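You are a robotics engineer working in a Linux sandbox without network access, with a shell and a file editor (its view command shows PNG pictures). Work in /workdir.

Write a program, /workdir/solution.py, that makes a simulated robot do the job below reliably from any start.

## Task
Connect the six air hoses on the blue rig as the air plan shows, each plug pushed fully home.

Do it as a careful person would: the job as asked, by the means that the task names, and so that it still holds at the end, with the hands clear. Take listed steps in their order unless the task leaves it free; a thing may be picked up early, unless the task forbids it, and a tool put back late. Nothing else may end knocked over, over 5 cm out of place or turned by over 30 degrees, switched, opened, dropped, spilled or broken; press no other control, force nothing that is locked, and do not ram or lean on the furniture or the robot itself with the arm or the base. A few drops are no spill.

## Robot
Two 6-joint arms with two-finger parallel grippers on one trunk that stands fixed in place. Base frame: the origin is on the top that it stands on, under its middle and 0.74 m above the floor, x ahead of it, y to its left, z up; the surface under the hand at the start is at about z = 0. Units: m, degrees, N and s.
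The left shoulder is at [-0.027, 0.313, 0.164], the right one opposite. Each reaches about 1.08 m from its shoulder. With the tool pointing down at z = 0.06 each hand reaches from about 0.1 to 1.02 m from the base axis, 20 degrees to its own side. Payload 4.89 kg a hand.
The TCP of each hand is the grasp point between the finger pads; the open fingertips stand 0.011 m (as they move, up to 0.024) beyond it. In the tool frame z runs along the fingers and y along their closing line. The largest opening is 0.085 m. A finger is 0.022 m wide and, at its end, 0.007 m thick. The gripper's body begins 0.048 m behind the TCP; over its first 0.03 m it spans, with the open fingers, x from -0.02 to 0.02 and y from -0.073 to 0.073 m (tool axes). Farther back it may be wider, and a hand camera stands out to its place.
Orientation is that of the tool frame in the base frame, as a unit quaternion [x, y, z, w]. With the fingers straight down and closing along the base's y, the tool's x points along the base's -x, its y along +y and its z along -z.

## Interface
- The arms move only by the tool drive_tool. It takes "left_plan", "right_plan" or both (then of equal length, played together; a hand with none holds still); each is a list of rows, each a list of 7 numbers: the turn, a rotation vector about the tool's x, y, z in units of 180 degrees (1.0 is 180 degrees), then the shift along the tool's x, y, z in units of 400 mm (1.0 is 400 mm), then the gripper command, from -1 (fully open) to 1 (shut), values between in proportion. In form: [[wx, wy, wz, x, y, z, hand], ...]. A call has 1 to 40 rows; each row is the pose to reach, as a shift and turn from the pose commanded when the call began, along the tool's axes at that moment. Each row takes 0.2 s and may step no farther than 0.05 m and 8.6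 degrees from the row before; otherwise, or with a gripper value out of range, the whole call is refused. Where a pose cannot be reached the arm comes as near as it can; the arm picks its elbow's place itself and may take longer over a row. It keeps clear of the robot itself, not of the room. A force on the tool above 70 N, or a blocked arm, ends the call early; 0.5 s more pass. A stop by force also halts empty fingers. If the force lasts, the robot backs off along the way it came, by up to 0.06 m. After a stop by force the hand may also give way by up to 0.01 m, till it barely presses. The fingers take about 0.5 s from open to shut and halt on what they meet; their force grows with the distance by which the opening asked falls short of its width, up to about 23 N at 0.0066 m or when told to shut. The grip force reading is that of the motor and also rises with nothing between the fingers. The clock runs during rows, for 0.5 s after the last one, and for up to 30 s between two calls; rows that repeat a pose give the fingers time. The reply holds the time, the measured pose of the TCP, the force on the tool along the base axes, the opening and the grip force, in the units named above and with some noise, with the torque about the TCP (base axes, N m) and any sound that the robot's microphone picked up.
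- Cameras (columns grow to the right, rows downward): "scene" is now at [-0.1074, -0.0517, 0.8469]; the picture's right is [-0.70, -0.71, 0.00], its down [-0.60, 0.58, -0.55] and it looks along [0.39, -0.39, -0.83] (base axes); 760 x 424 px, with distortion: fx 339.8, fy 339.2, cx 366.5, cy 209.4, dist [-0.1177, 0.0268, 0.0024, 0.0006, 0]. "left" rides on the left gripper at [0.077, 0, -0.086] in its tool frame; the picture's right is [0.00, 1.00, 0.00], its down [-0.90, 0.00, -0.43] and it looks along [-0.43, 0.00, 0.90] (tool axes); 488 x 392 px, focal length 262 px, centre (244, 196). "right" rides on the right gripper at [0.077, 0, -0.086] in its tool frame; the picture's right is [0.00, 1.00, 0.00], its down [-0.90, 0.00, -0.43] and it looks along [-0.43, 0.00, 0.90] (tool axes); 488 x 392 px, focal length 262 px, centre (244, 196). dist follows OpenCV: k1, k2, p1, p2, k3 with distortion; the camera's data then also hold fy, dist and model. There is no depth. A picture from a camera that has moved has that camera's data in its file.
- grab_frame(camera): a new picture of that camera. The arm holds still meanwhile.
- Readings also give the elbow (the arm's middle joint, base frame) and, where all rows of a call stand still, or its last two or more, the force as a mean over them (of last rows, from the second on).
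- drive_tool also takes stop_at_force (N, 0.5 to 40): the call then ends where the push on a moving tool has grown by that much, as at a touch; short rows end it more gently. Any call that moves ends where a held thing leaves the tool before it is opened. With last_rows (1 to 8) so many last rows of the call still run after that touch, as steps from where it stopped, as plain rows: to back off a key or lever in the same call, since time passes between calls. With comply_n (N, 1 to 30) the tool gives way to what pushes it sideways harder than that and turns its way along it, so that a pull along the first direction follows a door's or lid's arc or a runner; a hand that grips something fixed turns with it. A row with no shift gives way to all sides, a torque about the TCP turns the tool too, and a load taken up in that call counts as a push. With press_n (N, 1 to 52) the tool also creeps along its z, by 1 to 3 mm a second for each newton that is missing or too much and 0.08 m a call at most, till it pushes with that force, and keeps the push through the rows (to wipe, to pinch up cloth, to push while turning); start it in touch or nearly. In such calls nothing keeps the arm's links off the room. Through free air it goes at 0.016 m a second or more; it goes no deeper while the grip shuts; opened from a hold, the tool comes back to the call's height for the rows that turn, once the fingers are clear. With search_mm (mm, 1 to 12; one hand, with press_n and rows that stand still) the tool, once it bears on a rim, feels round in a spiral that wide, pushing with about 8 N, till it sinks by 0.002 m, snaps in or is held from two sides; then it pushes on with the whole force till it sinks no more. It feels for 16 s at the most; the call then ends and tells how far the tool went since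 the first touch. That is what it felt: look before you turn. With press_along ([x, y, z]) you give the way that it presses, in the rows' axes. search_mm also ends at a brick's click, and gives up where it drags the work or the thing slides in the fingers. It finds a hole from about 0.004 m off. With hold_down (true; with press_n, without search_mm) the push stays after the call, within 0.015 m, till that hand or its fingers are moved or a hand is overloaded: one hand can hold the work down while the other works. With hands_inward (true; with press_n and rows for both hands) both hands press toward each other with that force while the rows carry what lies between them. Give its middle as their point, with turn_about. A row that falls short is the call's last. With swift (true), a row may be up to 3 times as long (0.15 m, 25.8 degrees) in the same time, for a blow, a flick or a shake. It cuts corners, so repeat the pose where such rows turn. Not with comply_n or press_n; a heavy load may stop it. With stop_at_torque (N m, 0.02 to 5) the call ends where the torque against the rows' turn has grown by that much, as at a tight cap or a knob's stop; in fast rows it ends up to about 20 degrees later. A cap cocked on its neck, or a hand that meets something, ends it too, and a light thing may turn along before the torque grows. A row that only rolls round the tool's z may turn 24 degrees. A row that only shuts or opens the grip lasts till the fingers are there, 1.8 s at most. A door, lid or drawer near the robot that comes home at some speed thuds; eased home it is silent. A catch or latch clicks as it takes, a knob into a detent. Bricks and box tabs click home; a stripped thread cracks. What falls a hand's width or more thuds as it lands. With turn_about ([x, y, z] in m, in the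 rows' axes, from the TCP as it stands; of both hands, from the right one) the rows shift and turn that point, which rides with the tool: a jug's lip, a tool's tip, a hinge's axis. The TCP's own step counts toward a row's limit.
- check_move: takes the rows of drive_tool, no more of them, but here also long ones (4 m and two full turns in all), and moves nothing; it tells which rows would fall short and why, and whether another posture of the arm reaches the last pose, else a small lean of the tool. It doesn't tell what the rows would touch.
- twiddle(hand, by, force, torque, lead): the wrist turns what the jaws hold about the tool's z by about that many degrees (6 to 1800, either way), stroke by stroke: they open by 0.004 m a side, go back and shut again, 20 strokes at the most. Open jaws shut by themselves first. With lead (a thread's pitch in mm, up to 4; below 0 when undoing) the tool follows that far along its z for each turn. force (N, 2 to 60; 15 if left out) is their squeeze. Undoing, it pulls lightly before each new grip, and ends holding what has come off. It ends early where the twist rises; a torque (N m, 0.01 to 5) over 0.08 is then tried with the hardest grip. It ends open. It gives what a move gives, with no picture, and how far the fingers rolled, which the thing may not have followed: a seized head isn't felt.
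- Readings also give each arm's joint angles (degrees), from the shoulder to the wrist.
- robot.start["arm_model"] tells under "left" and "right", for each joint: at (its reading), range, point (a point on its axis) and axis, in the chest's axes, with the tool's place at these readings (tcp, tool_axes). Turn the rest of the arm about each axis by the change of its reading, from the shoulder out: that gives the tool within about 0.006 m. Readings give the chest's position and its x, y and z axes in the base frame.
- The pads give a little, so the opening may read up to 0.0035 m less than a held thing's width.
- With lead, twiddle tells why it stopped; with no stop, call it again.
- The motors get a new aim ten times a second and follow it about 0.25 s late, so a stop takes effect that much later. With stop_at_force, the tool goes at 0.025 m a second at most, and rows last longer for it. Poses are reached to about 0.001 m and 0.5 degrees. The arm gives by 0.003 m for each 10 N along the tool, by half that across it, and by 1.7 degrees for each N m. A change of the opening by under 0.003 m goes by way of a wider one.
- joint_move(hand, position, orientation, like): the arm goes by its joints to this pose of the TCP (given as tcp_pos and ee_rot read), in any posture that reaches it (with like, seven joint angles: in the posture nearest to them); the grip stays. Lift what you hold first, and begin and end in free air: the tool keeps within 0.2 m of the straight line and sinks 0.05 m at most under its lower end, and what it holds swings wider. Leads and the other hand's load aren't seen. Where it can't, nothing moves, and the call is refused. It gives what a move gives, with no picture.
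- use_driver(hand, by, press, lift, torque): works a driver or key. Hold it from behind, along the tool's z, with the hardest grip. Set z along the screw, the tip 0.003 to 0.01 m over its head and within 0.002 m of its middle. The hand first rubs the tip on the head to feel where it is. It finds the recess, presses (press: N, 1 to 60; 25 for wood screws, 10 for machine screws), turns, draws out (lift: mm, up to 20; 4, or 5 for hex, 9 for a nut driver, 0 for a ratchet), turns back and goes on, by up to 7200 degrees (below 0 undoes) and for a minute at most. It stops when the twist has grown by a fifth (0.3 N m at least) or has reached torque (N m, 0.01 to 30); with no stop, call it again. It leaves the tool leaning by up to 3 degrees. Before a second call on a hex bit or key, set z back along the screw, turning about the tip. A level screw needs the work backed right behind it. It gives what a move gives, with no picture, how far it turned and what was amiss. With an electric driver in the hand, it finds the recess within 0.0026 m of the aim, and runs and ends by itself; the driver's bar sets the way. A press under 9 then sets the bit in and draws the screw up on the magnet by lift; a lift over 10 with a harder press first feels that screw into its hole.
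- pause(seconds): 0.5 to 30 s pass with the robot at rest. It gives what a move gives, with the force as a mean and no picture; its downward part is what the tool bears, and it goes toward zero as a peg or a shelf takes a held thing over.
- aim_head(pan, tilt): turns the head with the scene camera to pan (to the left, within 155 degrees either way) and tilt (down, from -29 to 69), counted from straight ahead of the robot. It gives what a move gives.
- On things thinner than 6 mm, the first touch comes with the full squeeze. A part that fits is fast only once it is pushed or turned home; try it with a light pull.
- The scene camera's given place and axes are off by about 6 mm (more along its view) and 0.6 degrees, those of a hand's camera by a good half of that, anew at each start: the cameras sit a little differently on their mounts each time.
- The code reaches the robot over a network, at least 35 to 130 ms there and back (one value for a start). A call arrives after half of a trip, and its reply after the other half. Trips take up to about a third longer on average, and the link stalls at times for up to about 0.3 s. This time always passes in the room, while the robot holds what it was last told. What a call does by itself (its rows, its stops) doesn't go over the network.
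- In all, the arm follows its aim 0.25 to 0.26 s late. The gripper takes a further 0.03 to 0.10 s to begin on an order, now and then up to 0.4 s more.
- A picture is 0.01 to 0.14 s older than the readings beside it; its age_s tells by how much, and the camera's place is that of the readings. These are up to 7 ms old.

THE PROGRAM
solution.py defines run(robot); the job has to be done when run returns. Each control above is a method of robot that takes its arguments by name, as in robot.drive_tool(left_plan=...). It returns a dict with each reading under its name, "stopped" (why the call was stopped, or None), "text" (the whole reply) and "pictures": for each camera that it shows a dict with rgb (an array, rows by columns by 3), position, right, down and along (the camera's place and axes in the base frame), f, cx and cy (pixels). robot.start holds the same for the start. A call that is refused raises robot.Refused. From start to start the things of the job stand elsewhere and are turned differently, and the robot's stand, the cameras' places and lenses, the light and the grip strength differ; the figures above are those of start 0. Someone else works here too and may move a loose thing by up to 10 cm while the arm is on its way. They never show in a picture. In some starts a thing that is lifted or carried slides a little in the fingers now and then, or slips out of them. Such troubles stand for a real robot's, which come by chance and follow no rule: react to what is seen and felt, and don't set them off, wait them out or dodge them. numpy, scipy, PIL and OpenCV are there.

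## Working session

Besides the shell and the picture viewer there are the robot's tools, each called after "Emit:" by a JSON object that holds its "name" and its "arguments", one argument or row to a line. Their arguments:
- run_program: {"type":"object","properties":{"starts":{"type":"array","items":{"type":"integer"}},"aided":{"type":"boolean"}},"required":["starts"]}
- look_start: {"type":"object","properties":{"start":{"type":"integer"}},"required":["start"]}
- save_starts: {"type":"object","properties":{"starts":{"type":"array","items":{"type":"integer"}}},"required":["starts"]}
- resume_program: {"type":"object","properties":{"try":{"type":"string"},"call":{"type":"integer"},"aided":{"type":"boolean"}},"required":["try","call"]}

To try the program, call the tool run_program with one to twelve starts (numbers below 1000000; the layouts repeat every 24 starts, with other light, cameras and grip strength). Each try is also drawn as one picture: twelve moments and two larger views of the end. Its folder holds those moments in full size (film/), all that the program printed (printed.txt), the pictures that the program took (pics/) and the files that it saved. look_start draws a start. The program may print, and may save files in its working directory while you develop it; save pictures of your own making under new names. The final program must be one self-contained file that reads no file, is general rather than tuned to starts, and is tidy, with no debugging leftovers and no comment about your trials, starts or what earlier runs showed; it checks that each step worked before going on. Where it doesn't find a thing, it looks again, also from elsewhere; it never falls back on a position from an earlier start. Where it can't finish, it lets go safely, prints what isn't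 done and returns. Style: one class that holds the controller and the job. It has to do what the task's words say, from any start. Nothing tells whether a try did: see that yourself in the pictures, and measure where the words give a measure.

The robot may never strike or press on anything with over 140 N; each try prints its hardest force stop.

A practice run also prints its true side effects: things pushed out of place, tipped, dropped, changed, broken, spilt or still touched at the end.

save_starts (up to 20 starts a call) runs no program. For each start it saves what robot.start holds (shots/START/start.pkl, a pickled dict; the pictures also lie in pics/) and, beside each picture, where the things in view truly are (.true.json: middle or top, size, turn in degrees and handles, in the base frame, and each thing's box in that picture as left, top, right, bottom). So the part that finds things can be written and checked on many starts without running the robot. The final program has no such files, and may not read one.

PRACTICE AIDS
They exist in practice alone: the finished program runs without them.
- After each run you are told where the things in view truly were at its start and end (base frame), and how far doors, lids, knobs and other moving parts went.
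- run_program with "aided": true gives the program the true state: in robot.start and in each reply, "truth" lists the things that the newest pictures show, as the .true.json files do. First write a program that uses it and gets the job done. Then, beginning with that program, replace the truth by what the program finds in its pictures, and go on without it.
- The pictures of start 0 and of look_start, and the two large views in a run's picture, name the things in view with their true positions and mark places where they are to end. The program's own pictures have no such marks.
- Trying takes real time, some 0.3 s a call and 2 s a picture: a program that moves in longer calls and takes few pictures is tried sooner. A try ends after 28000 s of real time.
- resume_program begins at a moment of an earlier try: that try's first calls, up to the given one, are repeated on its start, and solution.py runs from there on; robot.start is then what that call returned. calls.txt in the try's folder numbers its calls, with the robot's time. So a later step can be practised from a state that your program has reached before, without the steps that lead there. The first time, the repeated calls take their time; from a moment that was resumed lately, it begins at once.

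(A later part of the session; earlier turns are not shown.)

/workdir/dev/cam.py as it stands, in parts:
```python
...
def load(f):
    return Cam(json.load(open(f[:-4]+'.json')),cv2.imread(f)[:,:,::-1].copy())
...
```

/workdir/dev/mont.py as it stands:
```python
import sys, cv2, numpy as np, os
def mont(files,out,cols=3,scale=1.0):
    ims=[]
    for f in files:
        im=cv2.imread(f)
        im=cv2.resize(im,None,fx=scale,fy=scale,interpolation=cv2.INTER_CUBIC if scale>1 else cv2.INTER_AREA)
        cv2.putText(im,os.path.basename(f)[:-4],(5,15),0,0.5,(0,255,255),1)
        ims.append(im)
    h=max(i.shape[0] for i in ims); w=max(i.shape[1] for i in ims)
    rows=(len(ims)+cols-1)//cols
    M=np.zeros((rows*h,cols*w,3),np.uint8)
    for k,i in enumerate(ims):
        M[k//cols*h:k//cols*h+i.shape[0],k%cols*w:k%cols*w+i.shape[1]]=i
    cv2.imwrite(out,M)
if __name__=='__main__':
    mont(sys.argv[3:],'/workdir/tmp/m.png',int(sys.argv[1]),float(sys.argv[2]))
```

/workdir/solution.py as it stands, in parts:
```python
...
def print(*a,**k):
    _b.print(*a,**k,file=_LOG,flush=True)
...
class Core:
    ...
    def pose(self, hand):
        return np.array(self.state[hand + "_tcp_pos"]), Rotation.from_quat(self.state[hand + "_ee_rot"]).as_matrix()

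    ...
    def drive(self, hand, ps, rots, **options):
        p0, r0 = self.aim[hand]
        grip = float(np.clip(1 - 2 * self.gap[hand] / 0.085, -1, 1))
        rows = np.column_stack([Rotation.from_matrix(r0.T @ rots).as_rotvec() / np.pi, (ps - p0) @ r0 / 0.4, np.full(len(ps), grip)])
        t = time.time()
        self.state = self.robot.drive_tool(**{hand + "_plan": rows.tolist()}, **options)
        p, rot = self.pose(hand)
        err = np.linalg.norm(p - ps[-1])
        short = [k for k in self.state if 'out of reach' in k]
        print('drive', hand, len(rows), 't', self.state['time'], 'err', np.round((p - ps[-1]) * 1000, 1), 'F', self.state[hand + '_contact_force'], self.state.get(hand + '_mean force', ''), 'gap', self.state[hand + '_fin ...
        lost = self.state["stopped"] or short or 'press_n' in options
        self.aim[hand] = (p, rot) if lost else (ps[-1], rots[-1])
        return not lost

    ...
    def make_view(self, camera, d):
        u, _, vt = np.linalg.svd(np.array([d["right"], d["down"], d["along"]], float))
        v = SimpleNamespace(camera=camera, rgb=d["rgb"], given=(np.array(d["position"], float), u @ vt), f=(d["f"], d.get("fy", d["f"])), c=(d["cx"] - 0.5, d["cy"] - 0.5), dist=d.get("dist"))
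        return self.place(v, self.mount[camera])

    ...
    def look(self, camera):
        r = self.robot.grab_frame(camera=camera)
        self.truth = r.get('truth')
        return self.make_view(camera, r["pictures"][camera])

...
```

View /workdir/tmp/m.png

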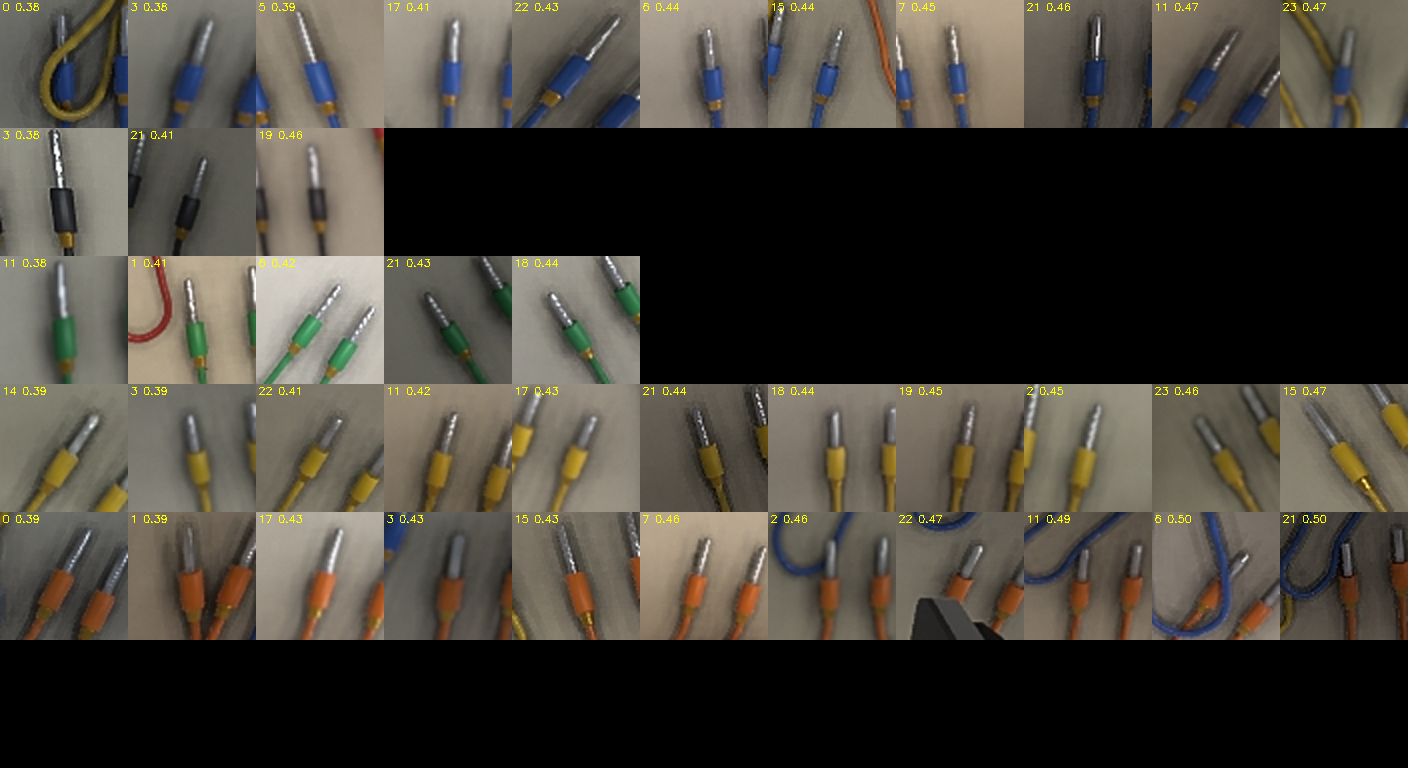

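```bash
cd /workdir; mkdir -p src; cat > src/a_head.py <<'EOF'
"""Connects six air hoses on the blue rig as the air plan shows."""
from functools import lru_cache
from types import SimpleNamespace

import cv2
import numpy as np
from scipy.optimize import least_squares
from scipy.spatial.transform import Rotation

HANDS = ("left", "right")
UP = np.array([0.0, 0.0, 1.0])

# The right arm; the left one is its mirror image.
MIRROR = np.array([1.0, -1.0, 1.0])
SHOULDER = np.array([0.06, -0.42, 0.164])
JOINT_LOW = np.radians([-165, -90, 16, -60, 18, -168])
JOINT_HIGH = np.radians([165, 107, 160, 267, 162, 168])
JOINT_WEIGHT = np.array([1.6, 1.6, 1.2, 0.8, 0.6, 0.4])
FULL_GAP = 0.085
CAMERA_AT = np.array([0.077, 0.0, -0.086])
CAMERA_TILT = np.radians(25.5)

# The rig, from the middle of its plate: ports, and blocks as x, x, y, y, top.
PORTS = {
    "1": (0.069, 0.110, 0.070), "2": (0.069, 0.066, 0.070), "3": (0.069, 0.022, 0.070),
    "4": (0.069, -0.022, 0.070), "5": (0.069, -0.066, 0.070), "6": (0.069, -0.110, 0.070),
    "KNOCK": (-0.012, 0.070, 0.054), "BLOW": (-0.012, -0.064, 0.054),
    "LIFT UP": (-0.089, 0.099, 0.044), "LIFT DOWN": (-0.089, 0.045, 0.044),
    "GATE OPEN": (-0.089, -0.037, 0.044), "GATE SHUT": (-0.089, -0.091, 0.044),
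}
PLATE = (-0.130, 0.130, -0.140, 0.140, 0.006)
SOLENOIDS = (0.087, 0.108, -0.126, 0.126, 0.056)
BLOCKS = [
    (0.036, 0.087, -0.128, 0.128, 0.070),
    (-0.043, 0.003, 0.044, 0.093, 0.054), (-0.043, 0.003, -0.089, -0.040, 0.054),
    (-0.119, -0.074, 0.021, 0.121, 0.044), (-0.119, -0.074, -0.115, -0.015, 0.044),
]
RIG_BOXES = [PLATE, SOLENOIDS] + BLOCKS

# The robot's mast as spheres: x, y, z, radius.
MAST = np.vstack([[(0, 0, 0.0, 0.06), (0, 0, 0.05, 0.055), (-0.02, 0, 0.105, 0.04), (0.03, 0, 0.107, 0.036),
                   (0.068, 0, 0.107, 0.036)], np.linspace((0.005, 0, 0.1, 0.031), (-0.16, 0, 0.92, 0.031), 24)])


def unit(v):
    v = np.asarray(v, float)
    return v / np.maximum(np.linalg.norm(v, axis=-1, keepdims=True), 1e-12)


def heading(degrees):
    """Level unit vectors at these azimuths."""
    a = np.radians(degrees)
    return np.stack([np.cos(a), np.sin(a), np.zeros_like(a)], -1)


def frame(z, x):
    """Rotation matrices with this z axis and an x axis as near to the given one as can be."""
    z, x = np.broadcast_arrays(unit(z), np.asarray(x, float))
    x = unit(x - z * (x * z).sum(-1, keepdims=True))
    return np.stack([x, np.cross(z, x), z], -1)


def distances(points, others):
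    squared = (points * points).sum(-1)[..., None] + (others * others).sum(-1) - 2 * points @ others.T
    return np.sqrt(np.maximum(squared, 0))


def box_distance(points, box):
    """Signed distance from a box that stands on the ground, given as x, x, y, y, top."""
    x, y, z = np.moveaxis(points, -1, 0)
    dx, dy, dz = np.maximum(box[0] - x, x - box[1]), np.maximum(box[2] - y, y - box[3]), z - box[4]
    outside = np.sqrt(np.maximum(dx, 0) ** 2 + np.maximum(dy, 0) ** 2 + np.maximum(dz, 0) ** 2)
    return outside + np.minimum(np.maximum(np.maximum(dx, dy), dz), 0)


def link_axes(q):
    """The right arm's directions: up, shoulder axis, upper arm, forearm, wrist link, tool z, x and y."""
    pan, lift, elbow, bend, swing, roll = [q[..., i, None] for i in range(6)]
    out = heading(np.degrees(pan[..., 0]))
    normal = np.cross(UP, out)
    upper = out * np.sin(lift) + UP * np.cos(lift)
    fore = out * np.sin(lift + elbow) + UP * np.cos(lift + elbow)
    wrist = out * np.cos(lift + elbow - bend) - UP * np.sin(lift + elbow - bend)
    z = normal * np.cos(swing) + np.cross(normal, wrist) * np.sin(swing)
    x = -wrist * np.cos(roll) - np.cross(z, wrist) * np.sin(roll)
    return np.stack([0 * out + UP, normal, upper, fore, wrist, z, x, np.cross(z, x)], -2)


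def forward(hand, q):
    axes = link_axes(np.asarray(q, float))
    mirror = MIRROR if hand == "left" else 1.0
    p = SHOULDER + np.array([0, 0.134, 0.425, 0.392, 0.1, 0.242, 0, 0]) @ axes
    return p * mirror, frame(axes[..., 5, :] * mirror, axes[..., 6, :] * mirror)


def inverse(hand, p, rot):
    """Joint angles for tool poses, in the elbow-up posture; not a number where out of reach."""
    mirror = MIRROR if hand == "left" else 1.0
    x, z = rot[..., 0] * mirror, rot[..., 2] * mirror
    w = p * mirror - 0.242 * z - SHOULDER
    with np.errstate(invalid="ignore", divide="ignore"):
        pan = np.arctan2(w[..., 1], w[..., 0]) - np.arcsin(0.134 / np.hypot(w[..., 0], w[..., 1]))
        out = heading(np.degrees(pan))
        normal = np.cross(UP, out)
        wrist = unit(np.cross(z, normal))
        v = w - 0.1 * wrist
        reach, rise = (v * out).sum(-1), v[..., 2]
        elbow = np.arccos((reach ** 2 + rise ** 2 - 0.425 ** 2 - 0.392 ** 2) / (2 * 0.425 * 0.392))
        lift = np.arctan2(reach, rise) - np.arctan2(0.392 * np.sin(elbow), 0.425 + 0.392 * np.cos(elbow))
        bend = (lift + elbow - np.arctan2(-wrist[..., 2], (wrist * out).sum(-1)) + 1.33) % (2 * np.pi) - 1.33
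        roll = np.arctan2(-(x * np.cross(z, wrist)).sum(-1), -(x * wrist).sum(-1))
        swing = np.arccos((z * normal).sum(-1))
        return np.stack([(pan + np.pi) % (2 * np.pi) - np.pi, lift, elbow, bend, swing, roll], -1)


def finger_reach(gap):
    """How far the fingertips stand beyond the TCP at this opening."""
    return np.sqrt(0.0575 ** 2 - (0.037 - (0.0854 - gap) / 2) ** 2) - 0.033


@lru_cache(maxsize=None)
def arm_model(gap):
    """The arm as spheres: part (base, upper arm, forearm, wrist, hand, finger), weights of link_axes, radius."""
    def chain(part, start, end, radius, count):
        return [[part, *c, *[0] * (8 - len(c)), radius] for c in np.linspace(start, end, count)]

    wrist = [0, 0.134, 0.425, 0.392, 0.1]
    tip, half = finger_reach(gap), gap / 2
    hand = [(4, 0, 0, -0.115, 0.040), (4, 0, 0, -0.092, 0.038), (4, 0.083, 0, -0.099, 0.022),
            (4, 0.055, 0, -0.117, 0.014)]
    for s in (-1, 1):
        hand += [(4, 0, s * 0.047, -0.072, 0.020), (4, 0, s * (0.034 + 0.5 * half), tip - 0.068, 0.015),
                 (4, 0, s * (0.006 + 0.6 * half), tip - 0.062, 0.018), (4, 0, s * (0.017 + half), tip - 0.047, 0.015)]
        for x in (-0.007, 0.007):
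            hand += [(5, x, s * (0.008 + half), tip - 0.028, 0.008), (5, x, s * (0.005 + half), tip - 0.015, 0.005),
                     (5, x, s * (0.004 + half), tip - 0.004, 0.004)]
    table = np.array(
        chain(0, [-0.13], [0.02], 0.062, 4)
        + chain(1, [0, 0.05], [0, 0.155], 0.062, 3) + chain(1, [0, 0.138, 0.05], [0, 0.138, 0.375], 0.052, 7)
        + chain(2, [0, 0.02, 0.425], [0, 0.155, 0.425], 0.062, 3)
        + chain(2, [0, 0.007, 0.425, 0.06], [0, 0.007, 0.425, 0.35], 0.042, 7)
        + chain(3, [0, -0.013, 0.425, 0.392], [0, 0.095, 0.425, 0.392], 0.043, 3)
        + chain(3, wrist[:4] + [-0.015], wrist[:4] + [0.06], 0.043, 3)
        + chain(3, wrist + [-0.02], wrist + [0.10], 0.042, 4)
        + [[part, *wrist, 0.242 + z, x, y, radius] for part, x, y, z, radius in hand])
    return table[:, 0], table[:, 1:9], table[:, 9]


def arm_spheres(hand, q, gap):
    part, weights, radius = arm_model(gap)
    return part, (SHOULDER + weights @ link_axes(q)) * (MIRROR if hand == "left" else 1.0), radius


def project(view, points):
    c = (np.asarray(points, float) - view.pos) @ view.rot.T
    depth = np.maximum(c[..., 2], 1e-3)
    x, y = c[..., 0] / depth, c[..., 1] / depth
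    if view.dist.any():
        k1, k2, p1, p2, k3 = view.dist
        r2 = np.minimum(x * x + y * y, 2.5)
        k = 1 + r2 * (k1 + r2 * (k2 + r2 * k3))
        x, y = x * k + 2 * p1 * x * y + p2 * (r2 + 2 * x * x), y * k + p1 * (r2 + 2 * y * y) + 2 * p2 * x * y
    return np.stack([view.lens[0, 0] * x + view.lens[0, 2], view.lens[1, 1] * y + view.lens[1, 2]], -1)


def rays(view, pixels):
    flat = cv2.undistortPoints(np.asarray(pixels, float).reshape(-1, 1, 2), view.lens, view.dist)[:, 0]
    return unit(np.column_stack([flat, np.ones(len(flat))]) @ view.rot).reshape(np.shape(pixels)[:-1] + (3,))


def sample(image, pixels):
    """The image's values at these pixel positions; zero outside it."""
    flat = np.clip(pixels, -9, 9999).astype(np.float32).reshape(-1, 2)
    grid = np.concatenate([flat, np.zeros((-len(flat) % 1024, 2), np.float32)]).reshape(-1, 1024, 2)
    out = cv2.remap(image, grid, None, cv2.INTER_LINEAR).reshape((-1,) + image.shape[2:])
    return out[:len(flat)].reshape(pixels.shape[:-1] + image.shape[2:])


def ramp(value, low, high):
    return np.clip((value - low) / (high - low), 0, 1)


class Failed(Exception):
    """A step did not work."""
EOF
cat > src/b_motion.py <<'EOF'


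class HoseJob:
    def __init__(self, robot):
        self.robot, self.state = robot, robot.start
        self.aim = {hand: self.pose(hand) for hand in HANDS}
        self.gap = {hand: FULL_GAP for hand in HANDS}
        self.mount = {camera: np.zeros(6) for camera in HANDS + ("scene",)}
        self.rig = None
        self.rig_fit = {}
        self.seated = {}
        self.hoses = {}
        self.rng = np.random.default_rng(0)

    # ------------------------------------------------------------------ the room

    def pose(self, hand):
        return np.array(self.state[hand + "_tcp_pos"]), Rotation.from_quat(self.state[hand + "_ee_rot"]).as_matrix()

    def joints(self, hand):
        return inverse(hand, *self.aim[hand])

    def port(self, name, hand=None):
        """Where a port is, as measured with this hand's camera."""
        if hand not in self.rig_fit:
            return self.rig + PORTS[name]
        fit = self.rig_fit[hand]
        return fit[:3] + Rotation.from_rotvec(fit[3:]).apply(PORTS[name])

    def body(self, hand):
        """An arm as it stands, as rows of x, y, z, radius."""
        _, centres, radius = arm_spheres(hand, self.joints(hand), max(self.gap[hand], 0.014))
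        return np.column_stack([centres, radius])

    def margins(self, hand, q, gap, room, alone):
        """The free distance of each sphere of the arm from each kind of obstacle."""
        part, p, r = arm_spheres(hand, q, gap)
        rel, moving, outer, links = p - self.rig, part > 0, part > 2, r + np.where(part < 4, 0.012, 0.0)
        other = self.body(HANDS[hand == "left"])[:4 if alone else None]
        card = np.stack([rel[..., 0] - 0.45 * rel[..., 2], rel[..., 1], rel[..., 2]], -1)
        own = np.linalg.norm(p[:, outer, None] - p[:, None, part < 3], axis=-1) - r[part < 3]
        out = {
            "walls": (np.minimum(0.366 - rel[..., 0], rel[..., 1] + 0.516) - r)[:, moving],
            "shelf": (box_distance(rel, (-1.5, -0.495, -0.6, -0.12, 0.92)) - r)[:, moving],
            "card": (0.91 * box_distance(card, (0.128, 1.0, -0.33, 0.33, 0.27)) - links)[:, moving],
            "table": (p[..., 2] - links - room)[:, outer],
            "rig": np.min([box_distance(rel[:, outer], box) for box in RIG_BOXES], 0) - links[outer] - room,
            "mast": (distances(p, MAST[:, :3]) - MAST[:, 3]).min(-1) - r - 0.012,
            "other arm": (distances(p, other[:, :3]) - other[:, 3]).min(-1) - r - 0.04,
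            "upper arm": own[..., part[part < 3] < 2].min(-1) - r[outer] - 0.035,
            "forearm": (own[..., part[part < 3] == 2].min(-1) - r[outer] - 0.025)[:, part[outer] > 3],
        }
        if self.seated:
            plugs = np.array([self.port(name, hand) + UP * z for name in self.seated for z in (0.007, 0.017, 0.026)])
            out["plugs"] = distances(p[:, outer], plugs).min(-1) - links[outer] - 0.0075
        if self.hoses and room > 0:
            out["hoses"] = distances(p[:, outer], np.vstack(list(self.hoses.values()))).min(-1) - r[outer] - room
        return out

    def clearance(self, hand, q, gap=None, room=0.0, alone=False):
        """The least free distance at these joint angles. With room, also that much off the table, rig and hoses."""
        gap = max(self.gap[hand] if gap is None else gap, 0.014)
        flat = np.reshape(q, (-1, 6))
        out = np.full(len(flat), -1.0)
        valid = np.flatnonzero(np.all((flat >= JOINT_LOW) & (flat <= JOINT_HIGH), -1))
        for k in range(0, len(valid), 500):
            margins = self.margins(hand, flat[valid[k:k + 500]], gap, room, alone)
            out[valid[k:k + 500]] = np.min([m.min(-1) for m in margins.values()], 0)
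        return out.reshape(np.shape(q)[:-1])

    # ------------------------------------------------------------------ moving

    @staticmethod
    def edge(a, b):
        return np.linspace(a, b, int(np.abs((b - a) * JOINT_WEIGHT).max() / 0.035) + 2)

    def route(self, start, goal, clearance):
        """A joint path that keeps clear, found by growing a tree from each end; None if there is none."""
        ends = np.array([start, goal])
        slack = np.minimum(clearance(ends) - 0.003, 0)

        def free(steps):
            away = np.abs((steps[:, None] - ends) * JOINT_WEIGHT).max(-1)
            return clearance(steps) >= (slack * ramp(away, 1.0, 0.4)).min(-1)

        if free(self.edge(start, goal)).all():
            return [start, goal]
        trees = [[[start]], [[goal]]]
        for turn in range(700):
            tree, far_tree = trees[turn % 2], trees[1 - turn % 2]
            target = start + (goal - start) * self.rng.random() + self.rng.normal(size=6) * (0.3 + turn / 300)
            branch = min(tree, key=lambda path: np.linalg.norm(path[-1] - target))
            steps = self.edge(branch[-1], np.clip(target, JOINT_LOW, JOINT_HIGH))[:30]
            last = np.argmin(np.append(free(steps), False)) - 2
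            if last < 2:
                continue
            tree.append(branch + [steps[last]])
            far = min(far_tree, key=lambda path: np.linalg.norm(path[-1] - steps[last]))
            if free(self.edge(steps[last], far[-1])).all():
                path = (tree[-1] + far[::-1])[::-1 if turn % 2 else 1]
                for _ in range(30):
                    s, t = np.sort(self.rng.uniform(0, len(path) - 1, 2))
                    a, b = [path[int(u)] + u % 1 * (path[int(u) + 1] - path[int(u)]) for u in (s, t)]
                    if int(s) < int(t) and free(self.edge(a, b)).all():
                        path = path[:int(s) + 1] + [a, b] + path[int(t) + 1:]
                return path
        return None

    def drive(self, hand, points, rots, **options):
        """Sends tool poses as one call. Returns whether the call ran to its end."""
        p0, r0 = self.aim[hand]
        grip = np.full(len(points), np.clip(1 - 2 * self.gap[hand] / FULL_GAP, -1, 1))
        rows = np.column_stack([Rotation.from_matrix(r0.T @ rots).as_rotvec() / np.pi, (points - p0) @ r0 / 0.4, grip])
        self.state = self.robot.drive_tool(**{hand + "_plan": rows.tolist()}, **options)
        whole = not self.state["stopped"] and not any("out of reach" in key for key in self.state)
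        self.aim[hand] = (points[-1], rots[-1]) if whole and "press_n" not in options else self.pose(hand)
        return whole

    def follow(self, hand, points, rots, speed=1.0):
        """Drives along finely spaced tool poses in rows that are as long as the speed allows."""
        keep, last = [], self.aim[hand]
        for k in range(len(points) - 1):
            turn = Rotation.from_matrix(last[1].T @ rots[k + 1]).magnitude()
            if np.linalg.norm(points[k + 1] - last[0]) > 0.04 * speed or turn > np.radians(8) * speed:
                keep.append(k)
                last = points[k], rots[k]
        keep += [len(points) - 1] * 2
        for k in range(0, len(keep), 40):
            if not self.drive(hand, points[keep[k:k + 40]], rots[keep[k:k + 40]]):
                raise Failed("the %s arm was stopped on its way" % hand)

    def go(self, hand, goal, room=0.03, speed=1.0):
        """Takes the arm to these joint angles on a path that keeps clear of everything."""
        path = self.route(self.joints(hand), goal, lambda q: self.clearance(hand, q, room=room))
        if path is None:
            raise Failed("no free way for the %s arm" % hand)
        self.follow(hand, *forward(hand, np.concatenate([self.edge(a, b)[1:] for a, b in zip(path, path[1:])])), speed)

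    def line(self, hand, p=None, rot=None, gap=None, step=0.03, hold=1, **options):
        """A straight move, or with no pose a change of the opening alone."""
        p0, r0 = self.aim[hand]
        p, rot = p0 if p is None else p, r0 if rot is None else rot
        if gap is not None:
            self.gap[hand] = gap
        turn = Rotation.from_matrix(r0.T @ rot).as_rotvec()
        count = max(1, int(np.ceil(max(np.linalg.norm(p - p0) / step, np.linalg.norm(turn) / np.radians(6)))))
        t = np.minimum(np.arange(1, count + hold + 1) / count, 1)[:, None]
        return self.drive(hand, p0 + t * (p - p0), r0 @ Rotation.from_rotvec(t * turn).as_matrix(), **options)

    def park(self, hand):
        """Raises an arm and turns it away from the work."""
        q = np.radians([[pan, lift, elbow, lift + elbow, 90, 0] for pan in range(-120, 31, 10)
                        for lift, elbow in ((-10, 60), (0, 45), (-20, 70))])
        away = np.linalg.norm(forward(hand, q)[0][:, :2] - self.rig[:2], axis=1)
        merit = np.minimum(away, 0.5) + 5 * np.minimum(self.clearance(hand, q, alone=True), 0.04) - 0.02 * np.abs(q[:, 0])
        goal = q[merit.argmax()]
        if np.abs(goal - self.joints(hand)).max() > 0.05:
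            self.go(hand, goal)

    # ------------------------------------------------------------------ looking

    def view_of(self, camera, picture):
        u, _, vt = np.linalg.svd(np.array([picture["right"], picture["down"], picture["along"]], float))
        lens = np.array([[picture["f"], 0, picture["cx"] - 0.5], [0, picture.get("fy", picture["f"]), picture["cy"] - 0.5],
                         [0, 0, 1]])
        view = SimpleNamespace(camera=camera, rgb=picture["rgb"], given=(np.array(picture["position"], float), u @ vt),
                               lens=lens, dist=np.array(picture.get("dist", np.zeros(5)), float), maps={})
        self.place(view, self.mount[camera])
        spheres = np.vstack([self.body(hand) for hand in HANDS] + [MAST])
        offset, radius = spheres[:, :3] - view.pos, spheres[:, 3] * 1.15 + 0.001
        distance = np.linalg.norm(offset, axis=1)
        outside = distance > radius + (0.1 if camera == "scene" else 0.012)
        height, width = view.rgb.shape[:2]
        pixels = np.stack(np.meshgrid(np.arange(1.5, width, 4), np.arange(1.5, height, 4)), -1)
        hidden = (rays(view, pixels) @ offset[outside].T > np.sqrt(distance[outside] ** 2 - radius[outside] ** 2)).any(-1)
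        view.clear = cv2.resize(1 - hidden.astype(np.float32), (width, height))
        return view

    @staticmethod
    def place(view, mount):
        pos, rot = view.given
        view.pos, view.rot = pos + mount[:3] @ rot, Rotation.from_rotvec(mount[3:]).as_matrix() @ rot

    def look(self, camera):
        return self.view_of(camera, self.robot.grab_frame(camera=camera)["pictures"][camera])

    def look_at(self, hand, target, ranges, elevations, cost=None, room=0.03):
        """Takes a picture of a point from the free vantage of least travel and cost(direction, camera axes)."""
        azimuth, elevation, roll, distance = np.reshape(
            np.meshgrid(np.arange(0, 360, 20), np.radians(elevations), np.arange(0, 360, 45), ranges), (4, -1))
        back = heading(azimuth) * np.cos(elevation)[:, None] + UP * np.sin(elevation)[:, None]
        axes = frame(-back, heading(azimuth + 90)) @ frame(UP, heading(roll))
        rot = axes @ Rotation.from_rotvec([0, CAMERA_TILT, 0]).as_matrix()
        q = inverse(hand, target + back * distance[:, None] - rot @ CAMERA_AT, rot)
        total = 0.2 * np.abs((q - self.joints(hand)) * JOINT_WEIGHT).max(-1) + 4 * (distance - ranges[0])
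        total = total + (cost(back, axes) if cost else 0)
        total[~np.all((q >= JOINT_LOW) & (q <= JOINT_HIGH), -1)] = np.inf
        order = np.argsort(total)[:np.isfinite(total).sum()]
        fixed = np.vstack([self.body(HANDS[hand == "left"]), self.body(hand)[:4], MAST])
        for k in range(0, len(order), 100):
            batch = order[k:k + 100]
            sight = target + back[batch, None] * np.linspace(0.02, 1, 12)[:, None] * distance[batch, None, None]
            open_view = (distances(sight, fixed[:, :3]) - fixed[:, 3]).min((1, 2)) > 0.005
            free = batch[open_view & (self.clearance(hand, q[batch], room=room) > 0.004)]
            if len(free):
                self.go(hand, q[free[0]], room)
                return self.look(hand)
        return None

    # ------------------------------------------------------------------ the rig

    def find_rig(self):
        """Finds the blue plate with its white blocks; the head looks round if the first pictures don't show it."""
        x, y = np.mgrid[-0.2:0.95:0.005, -1.1:1.1:0.005]
        grid = np.stack([*np.mgrid[-32:33, -34:35] * 0.005, np.full((65, 69), -1.0)], -1)
        plate = (box_distance(grid, PLATE) < -0.002) & np.all([box_distance(grid, b) > 0.004 for b in RIG_BOXES[1:]], 0)
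        layers = [(PLATE[4], plate - 0.7 * (box_distance(grid, PLATE) > 0.003))]
        layers += [(block[4], -1.0 * (box_distance(grid, block) < -0.003)) for block in BLOCKS]
        views = [self.view_of(camera, picture) for camera, picture in self.state["pictures"].items()]
        score = np.zeros(x.shape)
        for pan in (0, -50, 50, None):
            for view in views:
                rgb = cv2.GaussianBlur(view.rgb.astype(np.float32), (0, 0), 0.7) + 6
                blue = ramp(np.log(rgb[..., 2] / rgb[..., 0]), 0.2, 0.5) * view.clear
                for z, kernel in layers:
                    seen = sample(blue, project(view, np.stack([x, y, 0 * x + z], -1)))
                    score += cv2.filter2D(seen, -1, kernel / plate.sum(), borderType=cv2.BORDER_CONSTANT)
            if score.max() > 0.22:
                self.rig = np.array([x.flat[score.argmax()], y.flat[score.argmax()], 0.0])
                return
            if pan is not None:
                self.state = self.robot.aim_head(pan=pan, tilt=55)
                views = [self.look("scene")]
        raise Failed("the rig was not found")

    def port_scores(self, view, reach):
        """For each port, how well a blue ring fits at each half millimetre round its expected place."""
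        rgb = view.rgb.astype(np.float32) + 8
        blue = np.log(rgb[..., 2] / rgb[..., 0])
        radius = np.hypot(*np.mgrid[-24:25, -24:25]) * 0.0005
        ring = ((radius > 0.0046) & (radius < 0.0078)) - 0.4 * ((radius >= 0.0078) & (radius < 0.0098))
        ring = cv2.GaussianBlur(ring.astype(np.float32), (0, 0), 1.2)
        n = 24 + round(reach / 0.0005)
        grid = np.stack([*np.mgrid[-n:n + 1, -n:n + 1] * 0.0005, np.zeros((2 * n + 1, 2 * n + 1))], -1)
        return {name: cv2.matchTemplate(sample(blue, project(view, self.port(name, view.camera) + grid)), ring,
                                        cv2.TM_CCOEFF_NORMED) for name in PORTS}

    def spot_ports(self, view, reach):
        """The pixel positions of the ports that a picture shows clearly."""
        found = {}
        for name, score in self.port_scores(view, reach).items():
            i, j = np.unravel_index(score.argmax(), score.shape)
            if score[i, j] > 0.8 and 0 < min(i, j) and max(i, j) < len(score) - 1:
                shift = [k - len(score) // 2 + 0.5 * (a - c) / (a - 2 * b + c)
                         for k, (a, b, c) in ((i, score[i - 1:i + 2, j]), (j, score[i, j - 1:j + 2]))]
                found[name] = project(view, self.port(name, view.camera) + np.append(shift, 0) * 0.0005)
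        return found

    def calibrate(self, hand):
        """Measures the rig's pose and the seat of this hand's camera from pictures of the ports."""
        views = []

        def novelty(back, axes):
            likeness = [(axes[..., 0] @ -v.rot[1]) * 0.5 + 2 * back @ -v.rot[2] for v in views]
            return np.max(likeness, 0) if views else -2 * back[:, 2]

        def errors(x):
            self.rig_fit[hand] = x[:6]
            out = [x[2:3] / 0.01, x[3:5] / 0.01, x[6:9] / 0.03, x[9:] / 0.05]
            for view, found in zip(views, spots):
                self.place(view, x[6:])
                out += [project(view, self.port(name, hand)) - pixel for name, pixel in found.items()]
            return np.concatenate(out)

        x = np.r_[self.rig, np.zeros(9)]
        for _ in range(7):
            view = self.look_at(hand, self.rig + UP * 0.05, (0.3, 0.37), (50, 65, 85), novelty, room=0.06)
            if view is None:
                break
            if not views:
                total = sum(cv2.dilate(s, np.ones((5, 5))) for s in self.port_scores(view, 0.035).values())
                x[:2] += (np.array(np.unravel_index(total.argmax(), total.shape)) - len(total) // 2) * 0.0005
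                self.rig_fit[hand] = x[:6]
            views.append(view)
            spots = [self.spot_ports(v, 0.012) for v in views]
            x = least_squares(errors, x, loss="soft_l1", f_scale=0.3, x_scale="jac").x
            spread = np.median(np.abs(errors(x)))
            self.rig, self.mount[hand] = np.append(x[:2], 0), x[6:]
            if sum(len(found) >= 6 for found in spots) >= 4 and spread < 0.4:
                return views
        self.rig_fit.pop(hand, None)
        self.mount[hand] = np.zeros(6)
        return []
EOF
cat > dev/hook.py <<'EOF'


# ---- development only
import builtins as _b, time as _time, pickle as _pickle
_LOG = open('log.txt', 'w')
def log(*a): _b.print(*a, file=_LOG, flush=True)
np.set_printoptions(precision=4, suppress=True, linewidth=200)
class Spy:
    def __init__(s, robot):
        s.r, s.start, s.Refused, s.n, s.truth, s.t0 = robot, robot.start, robot.Refused, 0, robot.start.get('truth'), _time.time()
    def __getattr__(s, name):
        f = getattr(s.r, name)
        def call(**k):
            t = _time.time(); r = f(**k); s.n += 1
            if name == 'grab_frame': s.truth = r.get('truth')
            elif name == 'drive_tool':
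                h = 'left' if 'left_plan' in k else 'right'
                odd = [x for x in (r['stopped'], r.get('heard'), *[q for q in r if 'out of reach' in q]) if x]
                F = r.get(h + '_mean force', r[h + '_contact_force'])
                if odd or np.linalg.norm(F) > 2.5 or len(k) > 1 or VERBOSE:
                    log('   #%d %s rows %d t %.0f F %s gap %s %s %s' % (s.n, h, len(k[h + '_plan']), r['time'], F, r[h + '_finger_gap'], {a: b for a, b in k.items() if a[-5:] != '_plan' and a != 'press_along'} or '', odd or ''))
            return r
        return call
VERBOSE = False
EOF
cat > dev/s1.py <<'EOF'
def run(robot):
    robot=Spy(robot); j=HoseJob(robot); out=[]
    look=j.look
    def spy_look(c):
        v=look(c); v.truth=robot.truth; out.append(v); return v
    j.look=spy_look
    j.find_rig(); log('rig',j.rig)
    for h in HANDS: j.park(h)
    for h in HANDS:
        t=_time.time(); vs=j.calibrate(h); log('cal',h,len(vs),j.rig_fit.get(h),j.mount[h],'%.0f s'%(_time.time()-t))
        for v in vs: v.kind='cal'
        s=1 if h=='left' else -1
        for tgt in ([-0.08,s*0.29,0],[-0.16,s*0.15,0]):
            v=j.look_at(h,j.rig+tgt,(0.40,0.47),(60,75,88),lambda back,axes:-3*back[:,2],room=0.06)
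            if v is None: log('no view',h,tgt)
            else: v.kind='survey'
        j.park(h)
    for v in out: v.clear=(v.clear*255).astype(np.uint8)
    _pickle.dump(dict(views=out,rig=j.rig,fit=j.rig_fit,mount=j.mount),open('data.pkl','wb'))
    log('done %.0f s'%(_time.time()-robot.t0))
EOF
cat src/a_head.py src/b_motion.py dev/hook.py dev/s1.py > solution.py; python3 -c "
import pickle,sys,time,os
os.chdir('tmp'); exec(open('../solution.py').read())
class R: pass
for s in (0,14,12,23,7):
    r=R(); r.start=pickle.load(open(f'../shots/{s}/start.pkl','rb')); j=HoseJob(r); t=time.time(); j.find_rig(); print(j.rig,time.time()-t)
    j.go=lambda h,g,*a:print(h,np.degrees(g),forward(h,g)[0],j.clearance(h,g),len(j.route(j.joints(h),g,lambda q:j.clearance(h,q,room=0.03))))
    for h in HANDS: j.park(h)
"
```

```text
[ 0.35  -0.565  0.   ] 0.5750951766967773
left [  0. -10.  60.  50.  90.   0.] [0.3865 0.286  0.5925] 0.08642307939746383 2
right [30.  0. 45. 45. 90.  0.] [ 0.3197 -0.1154  0.6242] 0.00785988559219207 7
[ 0.355 -0.455  0.   ] 0.493300199508667
left [  0. -10.  60.  50.  90.   0.] [0.3865 0.286  0.5925] 0.08642307939746383 2
right [-110.    0.   45.   45.   90.    0.] [ 0.0569 -0.8203  0.6242] 0.049980848971776834 6
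[ 0.21 -0.01  0.  ] 0.4630911350250244
left [-20.   0.  45.  45.  90.   0.] [0.4603 0.4231 0.6242] 0.07373053315540909 2
right [ 0.  0. 45. 45. 90.  0.] [ 0.4372 -0.286   0.6242] 0.05000000000000003 2
[ 0.265 -0.11   0.   ] 0.4809291362762451
left [-10.   0.  45.  45.  90.   0.] [0.4547 0.3535 0.6242] 0.08108977730651698 2
right [-50. -20.  70.  50.  90.   0.] [ 0.3265 -0.5292  0.5733] 0.035959836098845385 2
[ 0.355 -0.565  0.   ] 0.496995210647583
left [  0. -10.  60.  50.  90.   0.] [0.3865 0.286  0.5925] 0.08642307939746383 2
right [30.  0. 45. 45. 90.  0.] [ 0.3197 -0.1154  0.6242] 0.06471866938417936 2
```

```bash
cd /workdir; python3 - <<'EOF'
s=open('src/b_motion.py').read()
s=s.replace('''        away = np.linalg.norm(forward(hand, q)[0][:, :2] - self.rig[:2], axis=1)
''','''        lane = np.linspace(self.body(HANDS[hand == "left"])[0, :2], self.rig[:2], 8)
        away = distances(forward(hand, q)[0][:, :2], lane).min(-1)
''')
open('src/b_motion.py','w').write(s)
EOF
cat src/a_head.py src/b_motion.py dev/hook.py dev/s1.py > solution.py
```

```text
(no output)
```

Emit:
{"name": "run_program", "arguments": {
  "starts": [0,12,21],
  "aided": true
}}

```text
start 0: the program ran to its end; ended at 76 s after 28 calls; force stops 0; side effects: none; picture: runs/014_start0/film.png
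truly, at the start (base frame, m): blue air hose middle [0.415, -0.853, 0.008]; blue hose plug middle [0.305, -0.837, 0.008], turned -88.0 degrees; blue hose plug middle [0.31, -0.879, 0.007], turned -88.0 degrees; black air hose middle [0.412, -0.353, 0.004]; black hose plug middle [0.306, -0.326, 0.007], turned -92.0 degrees; black hose plug middle [0.304, -0.372, 0.007], turned -92.0 degrees; green air hose middle [0.285, -0.188, 0.004]; green hose plug middle [0.178, -0.167, 0.007], turned -89.0 degrees; green hose plug middle [0.179, -0.213, 0.007], turned -89.0 degrees; yellow air hose middle [0.278, -0.849, 0.007]; yellow hose plug middle [0.172, -0.833, 0.007], turned -56.0 degrees; yellow hose plug middle [0.199, -0.872, 0.007], turned -54.0 degrees; orange air hose middle [0.4, -0.817, 0.006]; orange hose plug middle [0.309, -0.76, 0.007], turned -110.0 degrees; orange hose plug middle [0.296, -0.788, 0.007], turned -117.0 degrees; red air hose middle [0.29, -0.277, 0.004]
truly, at the end (base frame, m): blue air hose middle [0.415, -0.853, 0.008]; blue hose plug middle [0.305, -0.837, 0.008], turned -88.0 degrees; blue hose plug middle [0.31, -0.879, 0.007], turned -88.0 degrees; black air hose middle [0.412, -0.353, 0.004]; black hose plug middle [0.306, -0.326, 0.007], turned -92.0 degrees; black hose plug middle [0.304, -0.372, 0.007], turned -92.0 degrees; green air hose middle [0.285, -0.188, 0.004]; green hose plug middle [0.178, -0.167, 0.007], turned -89.0 degrees; green hose plug middle [0.179, -0.213, 0.007], turned -89.0 degrees; yellow air hose middle [0.278, -0.849, 0.007]; yellow hose plug middle [0.172, -0.833, 0.007], turned -56.0 degrees; yellow hose plug middle [0.199, -0.872, 0.007], turned -54.0 degrees; orange air hose middle [0.4, -0.817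, 0.006]; orange hose plug middle [0.309, -0.76, 0.007], turned -110.0 degrees; orange hose plug middle [0.296, -0.788, 0.007], turned -117.0 degrees; red air hose middle [0.29, -0.277, 0.004]

start 12: the program ran to its end; ended at 72 s after 28 calls; force stops 0; side effects: none; picture: runs/014_start12/film.png
truly, at the start (base frame, m): blue air hose middle [0.199, -0.281, 0.005]; blue hose plug middle [0.09, -0.259, 0.007], turned -88.0 degrees; blue hose plug middle [0.095, -0.318, 0.007], turned -83.0 degrees; black air hose middle [0.072, 0.14, 0.013]; black hose plug middle [0.006, 0.132, 0.007], turned -109.0 degrees; black hose plug middle [-0.008, 0.088, 0.007], turned -108.0 degrees; green air hose middle [0.29, 0.396, 0.004]; yellow air hose middle [0.088, -0.261, 0.004]; yellow hose plug middle [-0.021, -0.272, 0.007], turned -72.0 degrees; orange air hose middle [0.313, -0.253, 0.005]; orange hose plug middle [0.218, -0.192, 0.007], turned -110.0 degrees; orange hose plug middle [0.2, -0.261, 0.013], turned -98.0 degrees; red air hose middle [0.288, 0.265, 0.009]; red hose plug middle [0.18, 0.276, 0.007], turned -83.0 degrees; red hose plug middle [0.182, 0.236, 0.007], turned -86.0 degrees; air plan middle [0.448, 0.059, 0.133], turned -89.0 degrees
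truly, at the end (base frame, m): blue air hose middle [0.199, -0.281, 0.005]; blue hose plug middle [0.09, -0.259, 0.007], turned -88.0 degrees; black air hose middle [0.072, 0.14, 0.013]; black hose plug middle [0.006, 0.132, 0.007], turned -109.0 degrees; black hose plug middle [-0.008, 0.088, 0.007], turned -108.0 degrees; green air hose middle [0.29, 0.396, 0.004]; green hose plug middle [0.196, 0.452, 0.007], turned -109.0 degrees; green hose plug middle [0.181, 0.408, 0.007], turned -109.0 degrees; yellow air hose middle [0.088, -0.261, 0.004]; yellow hose plug middle [-0.021, -0.272, 0.007], turned -72.0 degrees; yellow hose plug middle [-0.007, -0.315, 0.007], turned -73.0 degrees; orange air hose middle [0.313, -0.253, 0.005]; orange hose plug middle [0.218, -0.192, 0.007], turned -110.0 degrees; orange hose plug middle [0.2, -0.261, 0.013], turned -98.0 degrees; red air hose middle [0.288, 0.265, 0.009]; red hose plug middle [0.18, 0.276, 0.007], turned -83.0 degrees

start 21: the program ran to its end; ended at 77 s after 28 calls; force stops 0; side effects: none; picture: runs/014_start21/film.png
truly, at the start (base frame, m): blue air hose middle [0.235, -0.605, 0.005]; blue hose plug middle [0.128, -0.57, 0.007], turned -82.0 degrees; blue hose plug middle [0.135, -0.616, 0.007], turned -82.0 degrees; black air hose middle [0.444, -0.159, 0.006]; black hose plug middle [0.356, -0.131, 0.007], turned -112.0 degrees; black hose plug middle [0.339, -0.173, 0.007], turned -112.0 degrees; green air hose middle [0.453, 0.127, 0.004]; green hose plug middle [0.354, 0.08, 0.007], turned -53.0 degrees; green hose plug middle [0.382, 0.043, 0.007], turned -53.0 degrees; yellow air hose middle [0.281, -0.67, 0.004]; yellow hose plug middle [0.173, -0.686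, 0.007], turned -69.0 degrees; yellow hose plug middle [0.189, -0.729, 0.007], turned -69.0 degrees; orange air hose middle [0.384, -0.537, 0.004]; orange hose plug middle [0.274, -0.542, 0.007], turned -73.0 degrees; orange hose plug middle [0.287, -0.584, 0.007], turned -75.0 degrees; red air hose middle [0.25, -0.064, 0.004]
truly, at the end (base frame, m): blue air hose middle [0.235, -0.605, 0.005]; blue hose plug middle [0.128, -0.57, 0.007], turned -82.0 degrees; blue hose plug middle [0.135, -0.616, 0.007], turned -82.0 degrees; black air hose middle [0.444, -0.159, 0.006]; black hose plug middle [0.356, -0.131, 0.007], turned -112.0 degrees; black hose plug middle [0.339, -0.173, 0.007], turned -112.0 degrees; green air hose middle [0.453, 0.127, 0.004]; green hose plug middle [0.354, 0.08, 0.007], turned -53.0 degrees; green hose plug middle [0.382, 0.043, 0.007], turned -53.0 degrees; yellow air hose middle [0.281, -0.67, 0.004]; yellow hose plug middle [0.173, -0.686, 0.007], turned -69.0 degrees; yellow hose plug middle [0.189, -0.729, 0.007], turned -69.0 degrees; orange air hose middle [0.384, -0.537, 0.004]; red air hose middle [0.25, -0.064, 0.004]; red hose plug middle [0.145, -0.095, 0.007], turned -61.0 degrees; red hose plug middle [0.167, -0.136, 0.007], turned -61.0 degrees
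```

```bash
cd /workdir; cat runs/014_start*/log.txt; python3 dev/mont.py 6 0.5 $(for s in 0 12 21; do ls runs/014_start$s/pics/*.png | grep -v 000_; done)
```

```text
rig [ 0.35  -0.565  0.   ]
cal left 4 [ 0.3546 -0.5607 -0.     -0.0005  0.0008  0.0034] [ 0.0033  0.0021 -0.0014 -0.0005  0.0027  0.0042] 11 s
cal right 4 [ 0.3541 -0.5597  0.0004 -0.0014  0.0002  0.0017] [ 0.0002  0.0005  0.0021 -0.0025  0.     -0.0075] 10 s
done 35 s
rig [ 0.21 -0.01  0.  ]
cal left 4 [ 0.2046 -0.0094 -0.0008  0.     -0.0011  0.0071] [-0.0034  0.0024 -0.0012  0.0016  0.0018  0.0126] 12 s
cal right 4 [ 0.2033 -0.0094  0.0006  0.0021 -0.0003  0.0003] [-0.0021  0.0001  0.0019 -0.0046  0.0031  0.0027] 11 s
done 35 s
rig [ 0.345 -0.355  0.   ]
cal left 4 [ 0.3549 -0.3601 -0.0005 -0.0008 -0.0021 -0.0006] [ 0.0007 -0.0007 -0.0027 -0.0044 -0.0001 -0.0029] 12 s
cal right 4 [ 0.3538 -0.3598  0.0004 -0.0008 -0.0007  0.0002] [ 0.0003 -0.      0.0017  0.0018  0.0024  0.0068] 11 s
done 36 s
```

View /workdir/tmp/m.png

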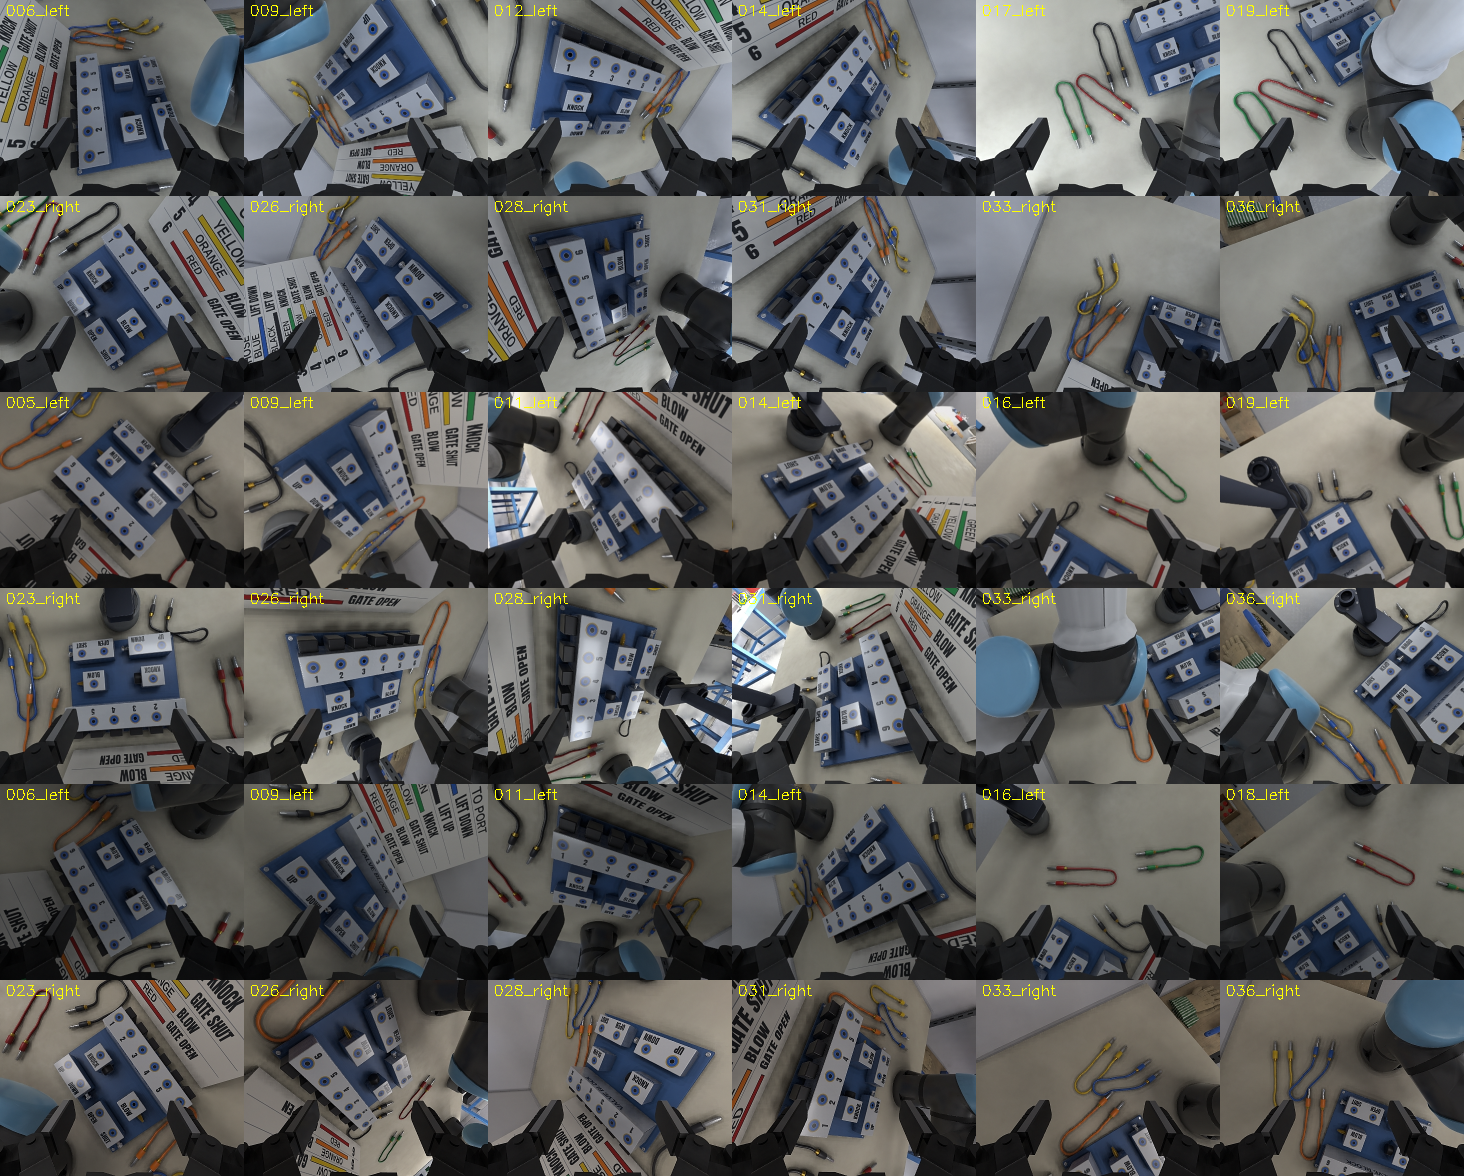

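```bash
cd /workdir; python3 - <<'EOF'
s=open('src/b_motion.py').read()
a=s.index('    def look_at('); b=s.index('    # ------------------------------------------------------------------ the rig')
s=s[:a]+'''    def look_at(self, hand, targets, ranges, elevations, cost=None, room=0.03):
        """Takes a picture of some points from a free vantage: near, unhidden and low in cost(way back, camera axes)."""
        targets = np.atleast_2d(targets)
        azimuth, elevation, roll, distance = np.reshape(
            np.meshgrid(np.arange(0, 360, 20), np.radians(elevations), np.arange(0, 360, 45), ranges), (4, -1))
        back = heading(azimuth) * np.cos(elevation)[:, None] + UP * np.sin(elevation)[:, None]
        eye = targets.mean(0) + back * distance[:, None]
        axes = frame(-back, heading(azimuth + 90)) @ frame(UP, heading(roll))
        rot = axes @ Rotation.from_rotvec([0, CAMERA_TILT, 0]).as_matrix()
        q = inverse(hand, eye - rot @ CAMERA_AT, rot)
        total = 0.2 * np.abs((q - self.joints(hand)) * JOINT_WEIGHT).max(-1) + 4 * (distance - ranges[0])
        total = total + (cost(back, axes) if cost else 0)
        total[~np.all((q >= JOINT_LOW) & (q <= JOINT_HIGH), -1)] = np.inf
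        order = np.argsort(total)[:np.isfinite(total).sum()]
        fixed = np.vstack([self.body(HANDS[hand == "left"]), MAST])
        for k in range(0, len(order), 400):
            free = order[k:k + 400][self.clearance(hand, q[order[k:k + 400]], room=room) > 0.004]
            if len(free) == 0:
                continue
            part, own, radius = arm_spheres(hand, q[free], max(self.gap[hand], 0.014))
            centres = np.concatenate([own, np.tile(fixed[:, :3], (len(free), 1, 1))], 1) - eye[free, None]
            radius, length = np.append(radius, fixed[:, 3]), np.linalg.norm(centres, axis=-1)[:, None]
            sight = targets - eye[free, None]
            along = unit(sight) @ centres.transpose(0, 2, 1)
            between = (along > 0.03) & (along < np.linalg.norm(sight, axis=-1, keepdims=True))
            hidden = (between & (length ** 2 - along ** 2 < (1.2 * radius) ** 2)).any(-1)
            self.go(hand, q[free[np.argmin(total[free] + 4 * hidden.mean(-1))]], room)
            return self.look(hand)
        return None

'''+s[b:]
s=s.replace('''self.look_at(hand, self.rig + UP * 0.05, (0.3, 0.37), (50, 65, 85), novelty, room=0.06)''','''self.look_at(hand, [self.port(name) for name in PORTS], (0.3, 0.37), (50, 65, 85), novelty, 0.06)''')
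open('src/b_motion.py','w').write(s)
s=open('dev/s1.py').read()
s=s.replace('''j.look_at(h,j.rig+tgt,(0.40,0.47),(60,75,88),lambda back,axes:-3*back[:,2],room=0.06)''','''j.look_at(h,j.rig+tgt+np.array([[a,b,0] for a in (-0.12,0,0.12) for b in (-0.12,0,0.12)]),(0.40,0.47),(60,75,88),lambda back,axes:-3*back[:,2],room=0.06)''')
s=s.replace('[[-0.08,s*0.29,0],[-0.16,s*0.15,0]]','').replace('([-0.08,s*0.29,0],[-0.16,s*0.15,0])','([-0.03,s*0.31,0],[-0.16,s*0.22,0])')
open('dev/s1.py','w').write(s)
EOF
cat src/a_head.py src/b_motion.py dev/hook.py dev/s1.py > solution.py
```

```text
(no output)
```

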